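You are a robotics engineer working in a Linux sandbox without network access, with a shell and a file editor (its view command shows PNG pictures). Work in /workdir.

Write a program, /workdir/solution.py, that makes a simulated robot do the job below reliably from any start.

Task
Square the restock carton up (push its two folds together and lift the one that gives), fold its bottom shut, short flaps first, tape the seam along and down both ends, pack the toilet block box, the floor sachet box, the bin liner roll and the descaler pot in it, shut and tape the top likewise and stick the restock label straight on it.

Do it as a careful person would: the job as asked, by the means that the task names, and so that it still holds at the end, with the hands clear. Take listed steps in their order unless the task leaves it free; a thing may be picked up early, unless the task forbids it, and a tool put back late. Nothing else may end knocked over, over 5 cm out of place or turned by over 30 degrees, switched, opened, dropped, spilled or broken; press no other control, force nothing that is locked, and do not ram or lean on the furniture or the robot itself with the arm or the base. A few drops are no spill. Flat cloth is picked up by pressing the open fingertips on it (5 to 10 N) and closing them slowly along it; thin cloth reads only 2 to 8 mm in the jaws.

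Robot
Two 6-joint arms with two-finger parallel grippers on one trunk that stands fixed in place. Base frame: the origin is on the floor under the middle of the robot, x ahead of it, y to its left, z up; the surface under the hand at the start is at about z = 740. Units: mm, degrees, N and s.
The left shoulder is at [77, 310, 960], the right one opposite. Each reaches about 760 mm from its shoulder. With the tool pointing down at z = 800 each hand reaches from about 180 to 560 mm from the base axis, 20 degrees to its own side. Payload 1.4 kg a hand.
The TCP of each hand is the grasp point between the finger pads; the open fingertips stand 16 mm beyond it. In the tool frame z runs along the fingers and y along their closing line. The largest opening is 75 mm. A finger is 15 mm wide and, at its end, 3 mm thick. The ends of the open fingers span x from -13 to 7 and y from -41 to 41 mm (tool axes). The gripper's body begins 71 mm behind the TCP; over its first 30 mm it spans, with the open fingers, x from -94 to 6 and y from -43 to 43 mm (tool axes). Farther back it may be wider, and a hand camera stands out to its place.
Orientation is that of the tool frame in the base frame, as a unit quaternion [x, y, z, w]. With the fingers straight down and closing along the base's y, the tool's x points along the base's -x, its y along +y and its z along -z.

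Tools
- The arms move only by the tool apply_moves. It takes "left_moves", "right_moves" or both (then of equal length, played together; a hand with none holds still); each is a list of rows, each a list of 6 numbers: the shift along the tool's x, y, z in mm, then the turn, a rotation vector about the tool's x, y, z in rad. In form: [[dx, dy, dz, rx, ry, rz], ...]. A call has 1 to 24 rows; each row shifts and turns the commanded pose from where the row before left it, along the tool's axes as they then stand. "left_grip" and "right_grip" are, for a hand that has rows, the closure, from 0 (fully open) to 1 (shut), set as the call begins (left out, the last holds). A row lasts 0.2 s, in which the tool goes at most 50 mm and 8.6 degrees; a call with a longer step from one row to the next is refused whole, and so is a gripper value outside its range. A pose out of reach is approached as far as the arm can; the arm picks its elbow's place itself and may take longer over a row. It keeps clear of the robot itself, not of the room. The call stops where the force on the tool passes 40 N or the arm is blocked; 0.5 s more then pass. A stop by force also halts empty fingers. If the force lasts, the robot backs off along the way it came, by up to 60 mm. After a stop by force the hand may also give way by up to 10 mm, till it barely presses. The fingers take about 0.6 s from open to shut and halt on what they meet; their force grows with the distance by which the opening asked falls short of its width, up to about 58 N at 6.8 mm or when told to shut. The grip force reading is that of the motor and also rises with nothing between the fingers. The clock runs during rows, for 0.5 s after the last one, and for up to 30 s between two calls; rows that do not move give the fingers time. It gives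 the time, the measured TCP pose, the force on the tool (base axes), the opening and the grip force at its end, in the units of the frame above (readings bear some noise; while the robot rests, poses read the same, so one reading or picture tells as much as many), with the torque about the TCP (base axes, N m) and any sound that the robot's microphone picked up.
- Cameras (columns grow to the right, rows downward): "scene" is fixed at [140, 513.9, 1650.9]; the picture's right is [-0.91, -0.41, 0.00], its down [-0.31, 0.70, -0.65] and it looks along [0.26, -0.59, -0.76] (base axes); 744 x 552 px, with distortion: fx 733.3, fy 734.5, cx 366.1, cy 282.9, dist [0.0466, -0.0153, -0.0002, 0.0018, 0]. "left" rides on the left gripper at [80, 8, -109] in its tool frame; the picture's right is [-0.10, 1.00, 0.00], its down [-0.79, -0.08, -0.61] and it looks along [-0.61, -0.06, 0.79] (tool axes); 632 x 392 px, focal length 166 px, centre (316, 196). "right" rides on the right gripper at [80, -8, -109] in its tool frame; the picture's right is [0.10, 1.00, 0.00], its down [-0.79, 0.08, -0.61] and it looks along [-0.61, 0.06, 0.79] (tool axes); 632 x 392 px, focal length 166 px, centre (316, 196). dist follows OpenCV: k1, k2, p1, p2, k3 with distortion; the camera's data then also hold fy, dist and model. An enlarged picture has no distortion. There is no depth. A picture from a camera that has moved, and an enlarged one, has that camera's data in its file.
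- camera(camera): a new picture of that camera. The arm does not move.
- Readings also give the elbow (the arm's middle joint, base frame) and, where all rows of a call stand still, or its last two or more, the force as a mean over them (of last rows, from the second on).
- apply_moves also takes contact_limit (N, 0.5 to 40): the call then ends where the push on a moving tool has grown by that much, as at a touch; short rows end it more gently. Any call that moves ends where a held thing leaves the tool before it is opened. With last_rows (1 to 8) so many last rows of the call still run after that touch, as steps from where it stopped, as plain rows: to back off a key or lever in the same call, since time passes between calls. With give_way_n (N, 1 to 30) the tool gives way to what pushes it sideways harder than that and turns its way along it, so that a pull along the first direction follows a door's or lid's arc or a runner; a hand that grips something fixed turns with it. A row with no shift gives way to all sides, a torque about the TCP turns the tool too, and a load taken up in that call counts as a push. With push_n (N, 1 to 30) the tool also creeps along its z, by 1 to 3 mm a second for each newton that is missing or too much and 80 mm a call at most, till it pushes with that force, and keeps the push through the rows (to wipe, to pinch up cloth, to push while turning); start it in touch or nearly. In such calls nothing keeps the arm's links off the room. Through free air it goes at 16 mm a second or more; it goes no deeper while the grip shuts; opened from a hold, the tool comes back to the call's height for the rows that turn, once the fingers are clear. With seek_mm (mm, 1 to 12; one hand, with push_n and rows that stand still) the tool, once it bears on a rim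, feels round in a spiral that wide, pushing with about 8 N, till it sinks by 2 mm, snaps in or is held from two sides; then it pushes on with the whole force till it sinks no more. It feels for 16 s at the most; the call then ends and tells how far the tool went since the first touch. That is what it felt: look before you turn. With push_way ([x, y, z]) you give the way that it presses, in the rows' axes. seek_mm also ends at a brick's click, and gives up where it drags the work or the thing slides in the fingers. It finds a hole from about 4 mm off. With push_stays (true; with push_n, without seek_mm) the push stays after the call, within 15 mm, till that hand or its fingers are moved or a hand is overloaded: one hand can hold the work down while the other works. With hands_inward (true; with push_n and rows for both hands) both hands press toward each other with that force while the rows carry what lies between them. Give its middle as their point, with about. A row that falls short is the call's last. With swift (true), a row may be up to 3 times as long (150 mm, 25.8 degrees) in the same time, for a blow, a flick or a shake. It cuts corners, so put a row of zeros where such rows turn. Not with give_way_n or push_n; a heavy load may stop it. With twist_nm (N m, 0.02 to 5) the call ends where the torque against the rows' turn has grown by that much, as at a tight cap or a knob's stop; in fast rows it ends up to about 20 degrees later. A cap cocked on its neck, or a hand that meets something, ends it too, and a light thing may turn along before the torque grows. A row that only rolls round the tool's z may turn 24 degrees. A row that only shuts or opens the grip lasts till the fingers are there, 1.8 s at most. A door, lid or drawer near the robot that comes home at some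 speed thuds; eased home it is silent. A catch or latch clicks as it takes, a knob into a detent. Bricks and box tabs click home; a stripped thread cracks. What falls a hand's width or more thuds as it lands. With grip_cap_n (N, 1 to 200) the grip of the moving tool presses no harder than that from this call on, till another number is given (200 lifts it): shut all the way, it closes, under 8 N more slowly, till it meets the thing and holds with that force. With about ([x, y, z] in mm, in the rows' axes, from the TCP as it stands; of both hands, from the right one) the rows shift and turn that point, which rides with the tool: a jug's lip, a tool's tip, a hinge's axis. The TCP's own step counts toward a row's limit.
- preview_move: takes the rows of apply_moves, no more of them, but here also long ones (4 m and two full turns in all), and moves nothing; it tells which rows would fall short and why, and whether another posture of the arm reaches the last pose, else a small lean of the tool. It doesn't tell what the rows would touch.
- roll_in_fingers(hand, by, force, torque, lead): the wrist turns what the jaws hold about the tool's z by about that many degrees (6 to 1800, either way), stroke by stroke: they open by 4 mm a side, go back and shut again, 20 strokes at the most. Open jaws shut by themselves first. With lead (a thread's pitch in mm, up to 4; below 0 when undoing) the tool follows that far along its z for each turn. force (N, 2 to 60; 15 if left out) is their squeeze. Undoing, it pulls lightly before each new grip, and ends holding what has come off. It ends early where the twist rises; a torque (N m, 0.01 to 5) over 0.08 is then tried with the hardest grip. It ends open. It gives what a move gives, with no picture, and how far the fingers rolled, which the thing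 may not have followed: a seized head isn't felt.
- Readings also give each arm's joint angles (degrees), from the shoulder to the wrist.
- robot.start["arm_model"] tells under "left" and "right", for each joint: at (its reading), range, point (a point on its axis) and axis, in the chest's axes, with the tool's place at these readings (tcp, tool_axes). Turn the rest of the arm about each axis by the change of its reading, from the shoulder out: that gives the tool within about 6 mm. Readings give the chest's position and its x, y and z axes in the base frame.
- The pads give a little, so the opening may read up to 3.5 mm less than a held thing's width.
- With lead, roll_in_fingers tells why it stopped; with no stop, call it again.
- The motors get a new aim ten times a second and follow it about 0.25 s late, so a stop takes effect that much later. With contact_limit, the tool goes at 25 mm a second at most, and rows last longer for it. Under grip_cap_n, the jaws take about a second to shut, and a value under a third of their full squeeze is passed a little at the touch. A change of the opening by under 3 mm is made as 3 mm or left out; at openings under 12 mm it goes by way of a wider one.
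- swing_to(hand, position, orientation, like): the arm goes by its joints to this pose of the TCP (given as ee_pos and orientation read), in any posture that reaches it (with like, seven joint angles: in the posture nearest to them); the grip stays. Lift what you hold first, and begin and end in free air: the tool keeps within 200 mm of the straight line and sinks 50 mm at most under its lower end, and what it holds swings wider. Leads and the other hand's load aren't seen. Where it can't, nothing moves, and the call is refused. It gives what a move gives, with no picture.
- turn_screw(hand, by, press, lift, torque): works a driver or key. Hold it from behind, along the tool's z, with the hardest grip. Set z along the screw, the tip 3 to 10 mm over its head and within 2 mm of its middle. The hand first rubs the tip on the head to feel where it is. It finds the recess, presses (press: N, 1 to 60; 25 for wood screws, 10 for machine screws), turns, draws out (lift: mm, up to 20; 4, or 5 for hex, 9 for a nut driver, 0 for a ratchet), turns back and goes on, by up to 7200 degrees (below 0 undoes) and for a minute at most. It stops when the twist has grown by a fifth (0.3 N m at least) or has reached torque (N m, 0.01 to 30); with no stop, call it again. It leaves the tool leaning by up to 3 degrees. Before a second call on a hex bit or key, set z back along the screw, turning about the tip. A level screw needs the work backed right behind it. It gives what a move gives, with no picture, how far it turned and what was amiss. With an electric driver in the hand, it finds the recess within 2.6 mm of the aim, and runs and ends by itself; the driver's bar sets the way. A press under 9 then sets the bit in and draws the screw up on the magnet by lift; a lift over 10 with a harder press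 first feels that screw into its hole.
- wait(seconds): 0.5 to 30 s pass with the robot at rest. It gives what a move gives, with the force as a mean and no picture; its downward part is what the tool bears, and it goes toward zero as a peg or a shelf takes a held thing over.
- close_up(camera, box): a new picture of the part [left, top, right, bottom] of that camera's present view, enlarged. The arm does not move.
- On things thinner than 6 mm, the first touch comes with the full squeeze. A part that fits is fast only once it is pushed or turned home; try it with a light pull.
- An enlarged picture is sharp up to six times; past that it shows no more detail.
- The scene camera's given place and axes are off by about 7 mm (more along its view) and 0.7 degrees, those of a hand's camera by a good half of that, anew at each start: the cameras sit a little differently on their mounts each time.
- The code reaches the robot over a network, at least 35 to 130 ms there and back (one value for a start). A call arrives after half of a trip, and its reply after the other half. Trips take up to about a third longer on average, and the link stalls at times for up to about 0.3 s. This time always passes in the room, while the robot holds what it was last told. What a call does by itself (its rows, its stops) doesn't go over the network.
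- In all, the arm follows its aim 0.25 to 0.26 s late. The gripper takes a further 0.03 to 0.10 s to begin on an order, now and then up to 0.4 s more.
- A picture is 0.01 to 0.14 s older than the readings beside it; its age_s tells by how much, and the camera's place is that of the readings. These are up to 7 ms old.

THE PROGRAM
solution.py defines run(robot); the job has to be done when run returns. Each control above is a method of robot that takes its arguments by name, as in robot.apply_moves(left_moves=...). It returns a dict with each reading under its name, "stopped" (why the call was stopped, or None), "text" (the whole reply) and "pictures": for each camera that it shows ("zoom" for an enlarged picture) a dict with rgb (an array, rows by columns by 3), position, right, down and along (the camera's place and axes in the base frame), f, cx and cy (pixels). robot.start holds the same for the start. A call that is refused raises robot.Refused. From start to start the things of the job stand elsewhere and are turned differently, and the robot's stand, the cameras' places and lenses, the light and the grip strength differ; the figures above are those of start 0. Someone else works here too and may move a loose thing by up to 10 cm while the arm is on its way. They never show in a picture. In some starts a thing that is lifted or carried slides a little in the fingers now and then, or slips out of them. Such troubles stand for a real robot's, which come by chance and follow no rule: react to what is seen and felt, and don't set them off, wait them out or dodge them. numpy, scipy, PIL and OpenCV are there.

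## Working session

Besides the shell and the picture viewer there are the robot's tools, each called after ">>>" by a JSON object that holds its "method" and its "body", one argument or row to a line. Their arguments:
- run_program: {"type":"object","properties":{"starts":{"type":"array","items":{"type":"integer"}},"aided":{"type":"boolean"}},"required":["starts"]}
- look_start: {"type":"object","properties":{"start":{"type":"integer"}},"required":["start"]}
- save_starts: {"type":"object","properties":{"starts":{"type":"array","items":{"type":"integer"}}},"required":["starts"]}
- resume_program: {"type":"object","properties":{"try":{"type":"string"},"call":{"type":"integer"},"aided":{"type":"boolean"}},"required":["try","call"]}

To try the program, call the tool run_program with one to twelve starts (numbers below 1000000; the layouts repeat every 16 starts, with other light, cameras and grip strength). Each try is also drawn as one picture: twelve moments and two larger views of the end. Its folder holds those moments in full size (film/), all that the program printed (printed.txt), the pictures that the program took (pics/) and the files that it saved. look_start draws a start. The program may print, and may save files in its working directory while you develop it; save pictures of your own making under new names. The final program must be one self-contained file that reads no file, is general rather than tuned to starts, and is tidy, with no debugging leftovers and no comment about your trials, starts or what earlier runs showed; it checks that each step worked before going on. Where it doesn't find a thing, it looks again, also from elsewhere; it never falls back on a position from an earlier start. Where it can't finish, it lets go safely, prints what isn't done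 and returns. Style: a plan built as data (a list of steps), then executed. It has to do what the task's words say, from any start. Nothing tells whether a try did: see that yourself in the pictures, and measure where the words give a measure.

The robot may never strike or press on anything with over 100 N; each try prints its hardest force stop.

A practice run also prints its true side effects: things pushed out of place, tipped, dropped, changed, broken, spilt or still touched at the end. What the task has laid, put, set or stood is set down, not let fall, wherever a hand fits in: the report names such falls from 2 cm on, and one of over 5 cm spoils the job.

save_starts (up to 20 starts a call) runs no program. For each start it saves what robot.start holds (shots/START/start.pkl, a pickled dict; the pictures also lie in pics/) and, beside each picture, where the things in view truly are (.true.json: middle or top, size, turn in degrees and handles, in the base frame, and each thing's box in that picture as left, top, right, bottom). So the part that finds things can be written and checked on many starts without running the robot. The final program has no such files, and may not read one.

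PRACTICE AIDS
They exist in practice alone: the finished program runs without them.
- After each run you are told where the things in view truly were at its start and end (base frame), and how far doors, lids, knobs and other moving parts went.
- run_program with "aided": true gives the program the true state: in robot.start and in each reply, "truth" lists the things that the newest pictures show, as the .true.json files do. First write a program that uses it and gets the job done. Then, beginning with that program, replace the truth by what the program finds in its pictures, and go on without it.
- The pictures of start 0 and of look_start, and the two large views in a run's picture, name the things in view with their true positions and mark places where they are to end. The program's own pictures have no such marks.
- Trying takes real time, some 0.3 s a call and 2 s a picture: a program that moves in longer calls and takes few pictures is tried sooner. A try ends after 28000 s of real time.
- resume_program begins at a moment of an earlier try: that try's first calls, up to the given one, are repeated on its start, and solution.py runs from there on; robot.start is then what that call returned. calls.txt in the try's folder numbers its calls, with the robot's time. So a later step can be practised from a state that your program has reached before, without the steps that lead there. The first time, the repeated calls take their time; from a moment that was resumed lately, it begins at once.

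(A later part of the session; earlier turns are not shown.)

```bash
cd /workdir && ls && wc -l core.py carton.py job.py devjob.py
```

```text
__pycache__
align.py
ba.py
carton.py
carve.py
chk.py
core.py
d1.py
d10.py
d11.py
d12.py
d13.py
d14.py
d2.py
d3.py
d4.py
d5.py
d6.py
d7.py
d8.py
d9.py
dev.py
devjob.py
dry.py
dry0.py
fit1.py
fit2.py
geo.py
ghost.py
job.py
kin.py
last.sh
lay.py
ov.py
pba.py
pics
runs
sfm.py
shots
solution.py
start0
v
vis.py
  390 core.py
   46 carton.py
  380 job.py
   88 devjob.py
  904 total
```

```bash
cd /workdir && cat core.py
```

```text
import cv2
import numpy as np
from scipy import ndimage, optimize, sparse, spatial
from scipy.spatial.transform import Rotation

UP = np.array([0.0, 0.0, 1.0])
NONE = np.zeros(3)
TABLE = 740.0


class Failed(Exception):
    """A step did not work."""


# ---------------------------------------------------------------- geometry

def unit(v):
    v = np.asarray(v, float)
    return v / np.linalg.norm(v, axis=-1, keepdims=True)


def cos(deg):
    return np.cos(np.radians(deg))


def sin(deg):
    return np.sin(np.radians(deg))


def wrap(deg, period=360):
    return (deg + period / 2) % period - period / 2


def level(heading):
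    """Horizontal unit vector(s) with this heading."""
    return np.stack([cos(heading), sin(heading), 0.0 * np.asarray(heading)], -1)


def heading(v):
    return np.degrees(np.arctan2(v[..., 1], v[..., 0]))


def spin(axis, deg):
    """Rotation matrices about an axis."""
    vectors = unit(axis) * np.radians(deg)[..., None]
    return Rotation.from_rotvec(vectors.reshape(-1, 3)).as_matrix().reshape(vectors.shape + (3,))


def axes(z, x):
    """Rotation whose z is given and whose x is as near as can be to the one given."""
    z, x = np.broadcast_arrays(unit(z), x)
    y = unit(np.cross(z, x))
    return np.stack([np.cross(y, z), y, z], -1)


def leaning(head, tilt, roll):
    """Fingers down, then leaning by `tilt` toward the heading `head`, rolled about their own line."""
    return spin(UP, head) @ spin([0, -1, 0], tilt) @ np.diag([-1.0, 1, -1]) @ spin(UP, roll)


def grid(*values):
    return [v.ravel() for v in np.meshgrid(*values, indexing='ij')]


def pose(point, R=np.eye(3), at=NONE):
    """Pose(s) with orientation R that put the local point `at` on `point`."""
    origin = point - (R @ np.asarray(at, float)[..., None])[..., 0]
    T = np.zeros(origin.shape[:-1] + (4, 4))
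    T[..., :3, :3], T[..., :3, 3], T[..., 3, 3] = R, origin, 1
    return T


def place(T, points):
    return np.asarray(points, float) @ np.swapaxes(T[..., :3, :3], -1, -2) + (
        T[..., :3, 3] if np.ndim(points) == 1 else T[..., None, :3, 3])


def shifted(T, by):
    return pose(T[..., :3, 3] + by, T[..., :3, :3])


def step(A, B):
    """Shift and rotation vector that lead from pose A to pose B, in A's axes."""
    D = np.linalg.inv(A) @ B
    return np.r_[D[:3, 3], Rotation.from_matrix(D[:3, :3]).as_rotvec()]


def between(A, B, t):
    s = step(A, B) * t
    return A @ pose(s[:3], Rotation.from_rotvec(s[3:]).as_matrix())


def pieces(A, B, mm, deg):
    """How many steps of this length and angle it takes from A to B."""
    s = step(A, B)
    return int(np.ceil(max(np.linalg.norm(s[:3]) / mm, np.degrees(np.linalg.norm(s[3:])) / deg, 1)))


def block(T, size, centre=NONE):
    """An obstacle: a box of this size about a point of the frame T."""
    return place(T, centre), T[:3, :3], np.asarray(size) / 2


def clearance(centres, radii, obstacles):
    """Smallest gap between spheres and obstacles, which are blocks or (centres, radii) of spheres."""
    c = centres.astype(np.float32)
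    gap = np.full(c.shape[:-1], 999, np.float32)
    for obstacle in obstacles:
        parts = [np.asarray(part, np.float32) for part in obstacle]
        if len(parts) == 3:
            d = np.abs((c - parts[0]) @ parts[1]) - parts[2]
            out = np.maximum(d, 0)
            deep = np.maximum(np.maximum(d[..., 0], d[..., 1]), d[..., 2])
            gap = np.minimum(gap, np.sqrt(np.einsum('...i,...i', out, out)) + np.minimum(deep, 0))
        else:
            d = (c * c).sum(-1)[..., None] - 2 * c @ parts[0].T + (parts[0] ** 2).sum(-1)
            gap = np.minimum(gap, (np.sqrt(np.maximum(d, 0)) - parts[1]).min(-1))
    return (gap - radii).min(-1)


# ---------------------------------------------------------------- arms

LOW = np.array([-148, -88, 2, -88, 2, -118.0])
HIGH = np.array([173, 118, 175, 88, 178, 118.0])
UPPER, FORE, FORE_BEND, WRIST, HAND, HAND_ASIDE = 264.0, 252.3, 13.76, 73.8, 166.4, 44.2
FRICTION = np.array([0.26, 0.72, 0.5, 0.45, 0.45, 0.35])        # degrees by which a joint trails
STIFFNESS = np.array([80, 80, 80, 11.5, 11.5, 11.0])            # N m per radian
SWEEP = np.array([8, 8, 6, 4, 3, 2.5])                          # mm that a degree sweeps
TIP = np.array([-1.0, 0.0, 13.0])
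FINGER = [(-4, 12, 3), (2, 12, 3), (-14, 0, 4), (2, 0, 4), (-23, -10, 5), (2, -10, 5), (-31, -20, 6.5),
          (-14, -20, 6.5), (1, -20, 6.5), (-42, -30, 8.5), (0, -30, 8.5), (-54, -40, 11), (-28, -40, 11),
          (-1, -40, 11), (-80, -60, 16), (-44, -60, 16), (-6, -60, 16)]
TRUNK = block(pose([0, 0, 895]), (250, 800, 40))
NOTHING = np.zeros((0, 4))


def stances(apart=12):
    """Orientations of a hand, evenly spread from pointing down to a little above level."""
    head, tilt = np.transpose([(head, tilt) for tilt in range(0, 100, apart)
                               for head in np.linspace(0, 360, int(360 / apart * sin(tilt)) + 1, endpoint=False)])
    return (leaning(head, tilt, 0.0)[:, None] @ spin(UP, np.arange(0, 360, apart))).reshape(-1, 3, 3)


STANCES = stances()
TURNS, NEIGHBOURS = spatial.cKDTree(STANCES.reshape(-1, 9)).query(STANCES.reshape(-1, 9), 20)
TURNS = 8 * TURNS ** 2


class Arm:
    """Shape, kinematics and state of one arm. Poses are true ones: the readings, corrected."""

    def __init__(self, name):
        self.name, self.side = name, 1 if name == 'left' else -1
        self.offset, self.base = np.zeros(6), np.zeros(3)
        self.held, self.weight = NOTHING, (0.0, NONE)
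        self.point, self.push, self.lead = TIP, NONE, np.zeros(6)
        self.read = self.sent = self.aim = self.width = self.force = None

    def links(self, q, true=True):
        """Shoulder, elbow, wrist joints and tool pose for these joint angles."""
        out, across = level(-self.side * q[..., 0]), level(90 - self.side * q[..., 0])

        def along(deg):
            return sin(deg)[..., None] * out + cos(deg)[..., None] * UP

        pitch, yaw, roll = q[..., 1:4].sum(-1), self.side * (q[..., 4:5] - 90), -self.side * q[..., 5:6]
        shoulder = np.array([60, 300 * self.side, 960]) + self.base * true + 20 * out
        elbow = shoulder + UPPER * along(q[..., 1])
        knuckle = elbow + FORE * along(q[..., 1] + q[..., 2] - FORE_BEND)
        wrist = knuckle + WRIST * along(pitch)
        z, n = along(pitch) * cos(yaw) + across * sin(yaw), along(pitch - 90)
        x = -n * cos(roll) - np.cross(z, n) * sin(roll)
        return shoulder, elbow, knuckle, wrist, pose(wrist + HAND * z + HAND_ASIDE * x, axes(z, x))

    def tool(self, q, true=True):
        return self.links(q, true)[-1]

    def joints(self, T, true=True):
        """Joint angles for tool poses, and how far inside their ranges they are."""
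        x, z = T[..., :3, 0], T[..., :3, 2]
        w = T[..., :3, 3] - HAND * z - HAND_ASIDE * x - [60, 300 * self.side, 960] - self.base * true
        turn = heading(w)
        pitch = np.degrees(np.arctan2((z * level(turn)).sum(-1), z[..., 2]))
        pitch = wrap(pitch - 110) + 110
        yaw = np.degrees(np.arcsin(np.clip((z * level(turn + 90)).sum(-1), -1, 1)))
        r = np.hypot(w[..., 0], w[..., 1]) - 20 - WRIST * sin(pitch)
        h = w[..., 2] - WRIST * cos(pitch)
        span = np.hypot(r, h)
        bend = np.degrees(np.arccos(np.clip((span ** 2 - UPPER ** 2 - FORE ** 2) / (2 * UPPER * FORE), -1, 1)))
        lift = np.degrees(np.arctan2(r, h) - np.arctan2(FORE * sin(bend), UPPER + FORE * cos(bend)))
        m = cos(pitch)[..., None] * level(turn) - sin(pitch)[..., None] * UP
        roll = np.degrees(np.arctan2((np.cross(m, x) * z).sum(-1), (m * x).sum(-1)))
        q = np.stack([-self.side * turn, lift, bend + FORE_BEND, pitch - lift - bend - FORE_BEND,
                      90 + self.side * yaw, -self.side * roll], -1)
        room = np.minimum(q - LOW - self.offset.clip(0), HIGH + self.offset.clip(None, 0) - q).min(-1)
        return q, np.minimum(room, (UPPER + FORE - span) / 1.5)

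    @property
    def q(self):
        return self.read + self.offset

    @property
    def now(self):
        return self.tool(self.q)

    @property
    def tip(self):
        return place(self.now, TIP)

    def flex(self, q, force, at):
        """Degrees by which the joints give when the tool's point `at` exerts this force."""
        points = place(self.tool(q + np.r_[np.zeros((1, 6)), np.eye(6) * 0.01]), at)
        return np.degrees((points[1:] - points[0]) @ force / np.radians(10) / STIFFNESS)

    def hand(self, width=None, bare=0):
        """Spheres (x, y, z, r) that fill the gripper and its load, less `bare` mm of the fingertips."""
        half = (self.width if width is None else width) / 2
        balls = [(x, s * (half + min(r * (0.5 if z > 5 else 0.9), 10)), z, r)
                 for x, z, r in FINGER for s in (1, -1) if z <= 15 - bare]
        balls += [(x, y, -82, 22) for x in (-76, -44, -12) for y in (-22, 22)]
        balls += [(-44, 0, -112, 31), (-44, 0, -140, 31), (87, 8 * self.side, -123, 21)]
        balls += [(x, 8 * self.side, -127, 9) for x in (10, 35, 58)]
        return np.r_[balls, self.held]

    def spheres(self, q, hand):
        shoulder, elbow, knuckle, wrist, T = self.links(q)
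        out = level(-self.side * q[..., 0])
        over_elbow, over_wrist = (sin(pitch) * UP - cos(pitch) * out
                                  for pitch in (q[..., 1:3].sum(-1)[..., None], q[..., 1:4].sum(-1)[..., None]))
        bend, motor = elbow + 60 * over_elbow, wrist + 70 * over_wrist
        limbs = [shoulder + (elbow - shoulder) * t for t in (0.4, 0.7, 1)]
        limbs += [bend + (knuckle - bend) * t for t in (0.1, 0.3, 0.5, 0.75, 1)]
        limbs += [(knuckle + motor) / 2, motor, wrist]
        centres = np.concatenate([np.stack(limbs, -2), place(T, hand[:, :3])], -2)
        return centres, np.r_[45, 45, 50, 48, 42, 40, 38, 42, 40, 40, 38, hand[:, 3]]

    def body(self, T=None, width=None, berth=32):
        """The arm as an obstacle, where it is or with its tool at T."""
        centres, radii = self.spheres(self.q if T is None else self.joints(T)[0], self.hand(width))
        more = np.where(radii >= 16, berth, radii)
        more[len(radii) - len(self.held):] = 10
        return centres, radii + more

    def rate(self, tracks, obstacles, hand):
        """Score candidate tracks (N, K, 4, 4) by joint room and by clearance; 0 is just feasible.

        `obstacles` holds one list for each of the K moments."""
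        q, room = self.joints(tracks)
        jump = np.abs(np.diff(q, axis=1)).max((1, 2), initial=0)
        room = np.minimum(room.min(1), 70 - jump)
        gap = np.full(len(tracks), 25.0)
        for k in np.argsort(np.abs(np.linspace(-1, 1, tracks.shape[1])))[::-1]:
            alive = (room > 0) & (gap > -10)
            if alive.any():
                gap[alive] = np.minimum(gap[alive], clearance(*self.spheres(q[alive, k], hand), obstacles[k]))
        return np.minimum(room / 15, np.where(room > 0, gap / 12, -1))

    def stroke(self, points, obstacles, hand, liking=0):
        """Poses that lead the fingertip through the points, turning the hand as little as room allows."""
        tracks = pose(np.asarray(points)[:, None], STANCES, TIP)
        scores = np.array([self.rate(T[:, None], [near], hand) for T, near in zip(tracks, obstacles)])
        costs = np.where(scores > 0, 1 / scores.clip(0.02, 1.5) ** 2, 1e4 - scores) - liking
        total, back = costs[0], []
        for cost in costs[1:]:
            ways = total[NEIGHBOURS] + TURNS
            back.append(NEIGHBOURS[np.arange(len(ways)), ways.argmin(1)])
            total = ways.min(1) + cost
        picks = [total.argmin()]
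        for before in back[::-1]:
            picks.insert(0, before[picks[0]])
        moments = np.arange(len(picks))
        return tracks[moments, picks], scores[moments, picks].min()

    def route(self, goal, obstacles, hand, want=25):
        """Tool poses along a free way through joint space, found on a random road map."""
        ends = np.array([self.joints(self.aim)[0], self.joints(goal)[0]])
        tight = clearance(*self.spheres(ends, hand), obstacles) - 3
        random = np.random.default_rng(0)

        def free(q):
            away = np.linalg.norm((q[:, None] - ends) * SWEEP, axis=-1)
            return clearance(*self.spheres(q, hand), obstacles) >= (tight + away / 12).min(1).clip(None, want)

        def line(a, b, mm):
            return np.linspace(a, b, int(np.linalg.norm((b - a) * SWEEP) / mm) + 2)

        for count in (0, 200, 600):
            about = ends[0] + random.uniform(-0.5, 1.5, (count, 1)).clip(0, 1) * (ends[1] - ends[0])
            nodes = about + random.normal(size=(count, 6)) * random.uniform(15, 170, (count, 1)) / SWEEP
            nodes = nodes.clip(LOW + [8, 8, 35, 10, 14, 10], HIGH - [8, 8, 8, 10, 14, 10])
            nodes = np.r_[ends, nodes[free(nodes) & (np.abs(self.joints(self.tool(nodes))[0] - nodes) < 1).all(1)]]
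            cost = np.linalg.norm((nodes[:, None] - nodes) * SWEEP, axis=-1) + 40
            good = set()
            for _ in range(400):
                before = sparse.csgraph.dijkstra(cost, indices=1, return_predecessors=True)[1]
                if before[0] < 0:
                    break
                chain = [0]
                while chain[-1] != 1:
                    chain.append(before[chain[-1]])
                for edge in zip(chain, chain[1:]):
                    if edge not in good and not free(line(*nodes[list(edge)], 14)).all():
                        cost[edge] = cost[edge[::-1]] = 0
                        break
                    good.add(edge)
                else:
                    way = [line(nodes[a], nodes[b], 30)[1:] for a, b in zip(chain, chain[1:])]
                    return list(self.tool(np.concatenate(way)))
        raise Failed(f'no free way for the {self.name} arm')


class Rig:
    """Moves the soft arms along true poses, leading the joints by their friction and their load."""

    def __init__(self, robot):
        self.robot = robot
        self.left, self.right = self.arms = Arm('left'), Arm('right')
        self.take(robot.start)
        for arm in self.arms:
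            self.rest(arm)

    def take(self, reply):
        for arm in self.arms:
            if arm.name + '_ee_pos' in reply:
                R = Rotation.from_quat(reply[arm.name + '_orientation']).as_matrix()
                arm.read = arm.joints(pose(reply[arm.name + '_ee_pos'], R), true=False)[0]
                arm.width = reply[arm.name + '_gripper_width']
                arm.force = np.array(reply[arm.name + '_contact_force'])
        return reply

    def other(self, arm):
        return self.right if arm is self.left else self.left

    @staticmethod
    def rest(arm):
        arm.aim, arm.sent, arm.lead, arm.push = arm.now, arm.tool(arm.read, true=False), np.zeros(6), NONE

    def move(self, tracks, push=None, width=None, mm=32, deg=6, **options):
        """Lead the arms together through their poses, ramping to the given pushes (N)."""
        push, width = push or {}, width or {}
        tracks = {arm: np.r_[[arm.aim], np.reshape(track, (-1, 4, 4))] for arm, track in tracks.items()}
        legs = len(next(iter(tracks.values()))) - 1
        pushes = {arm: np.r_[[arm.push], push[arm]] if np.ndim(push.get(arm)) == 2
                  else np.linspace(arm.push, push.get(arm, arm.push), legs + 1) for arm in tracks}
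        counts = [max(max(pieces(*tracks[arm][k:k + 2], mm, deg), int(np.ptp(pushes[arm][k:k + 2], axis=0).max() / 2))
                      for arm in tracks) for k in range(legs)]
        plans = {arm: self.commands(arm, tracks[arm], pushes[arm], counts) for arm in tracks}
        rows = [{arm: plan[0] for arm, plan in plans.items()}]
        for k in range(1, sum(counts) + 1):
            n = max(pieces(plan[k - 1][0], plan[k][0], 48, 8.3) for plan in plans.values())
            rows += [{arm: (between(plan[k - 1][0], plan[k][0], (i + 1) / n), *plan[k][1:])
                      for arm, plan in plans.items()} for i in range(n)]
        for first in range(0, len(rows) - 1, 24):
            part, call = rows[first:first + 25], dict(options)
            for arm in tracks:
                call[arm.name + '_moves'] = [step(a[arm][0], b[arm][0]).tolist() for a, b in zip(part, part[1:])]
                if arm in width:
                    call[arm.name + '_grip'] = 1 - width[arm] / 75
                arm.sent, arm.aim, arm.lead, arm.push = part[-1][arm]
            reply = self.take(self.robot.apply_moves(**call))
            if reply['stopped'] or 'out of reach' in reply['text']:
                for arm in tracks:
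                    self.rest(arm)
                raise Failed(f"the robot stopped: {reply['stopped'] or 'a pose was out of reach'}")

    @staticmethod
    def commands(arm, track, pushes, counts):
        """(pose to send, true aim, friction lead, push) for each row of a track."""
        aims = [between(track[k], track[k + 1], (i + 1) / n) for k, n in enumerate(counts) for i in range(n)]
        forces = np.concatenate([np.linspace(pushes[k], pushes[k + 1], n + 1)[1:] for k, n in enumerate(counts)])
        qs, room = arm.joints(np.array([arm.aim] + aims))
        if room[1:].min() < min(room[0], 0) - 4:
            raise Failed(f'a pose is out of reach of the {arm.name} arm')
        plan = [(arm.sent, arm.aim, arm.lead, arm.push)]
        for aim, q, moved, force in zip(aims, qs[1:], np.diff(qs, axis=0), forces):
            lead = np.clip(plan[-1][2] + 2 * moved, -FRICTION, FRICTION)
            give = arm.flex(q, force, arm.point) + arm.flex(q, UP * arm.weight[0], arm.weight[1])
            order = np.clip(q - arm.offset + lead + give, LOW + 0.3, HIGH - 0.3)
            plan.append((arm.tool(order, true=False), aim, lead, force))
        return plan

    def go(self, arm, track, push=None, width=None, **options):
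        self.move({arm: track}, None if push is None else {arm: np.asarray(push, float)},
                  None if width is None else {arm: width}, **options)

    def travel(self, arm, goal, obstacles, width=None):
        """Go to a pose through free air."""
        hand = np.r_[arm.hand(), arm.hand(width)] if width is not None else arm.hand()
        way = arm.route(goal, [*obstacles, TRUNK, self.other(arm).body(berth=45)], hand)
        self.go(arm, way, push=NONE, width=width, mm=40, deg=7)
```

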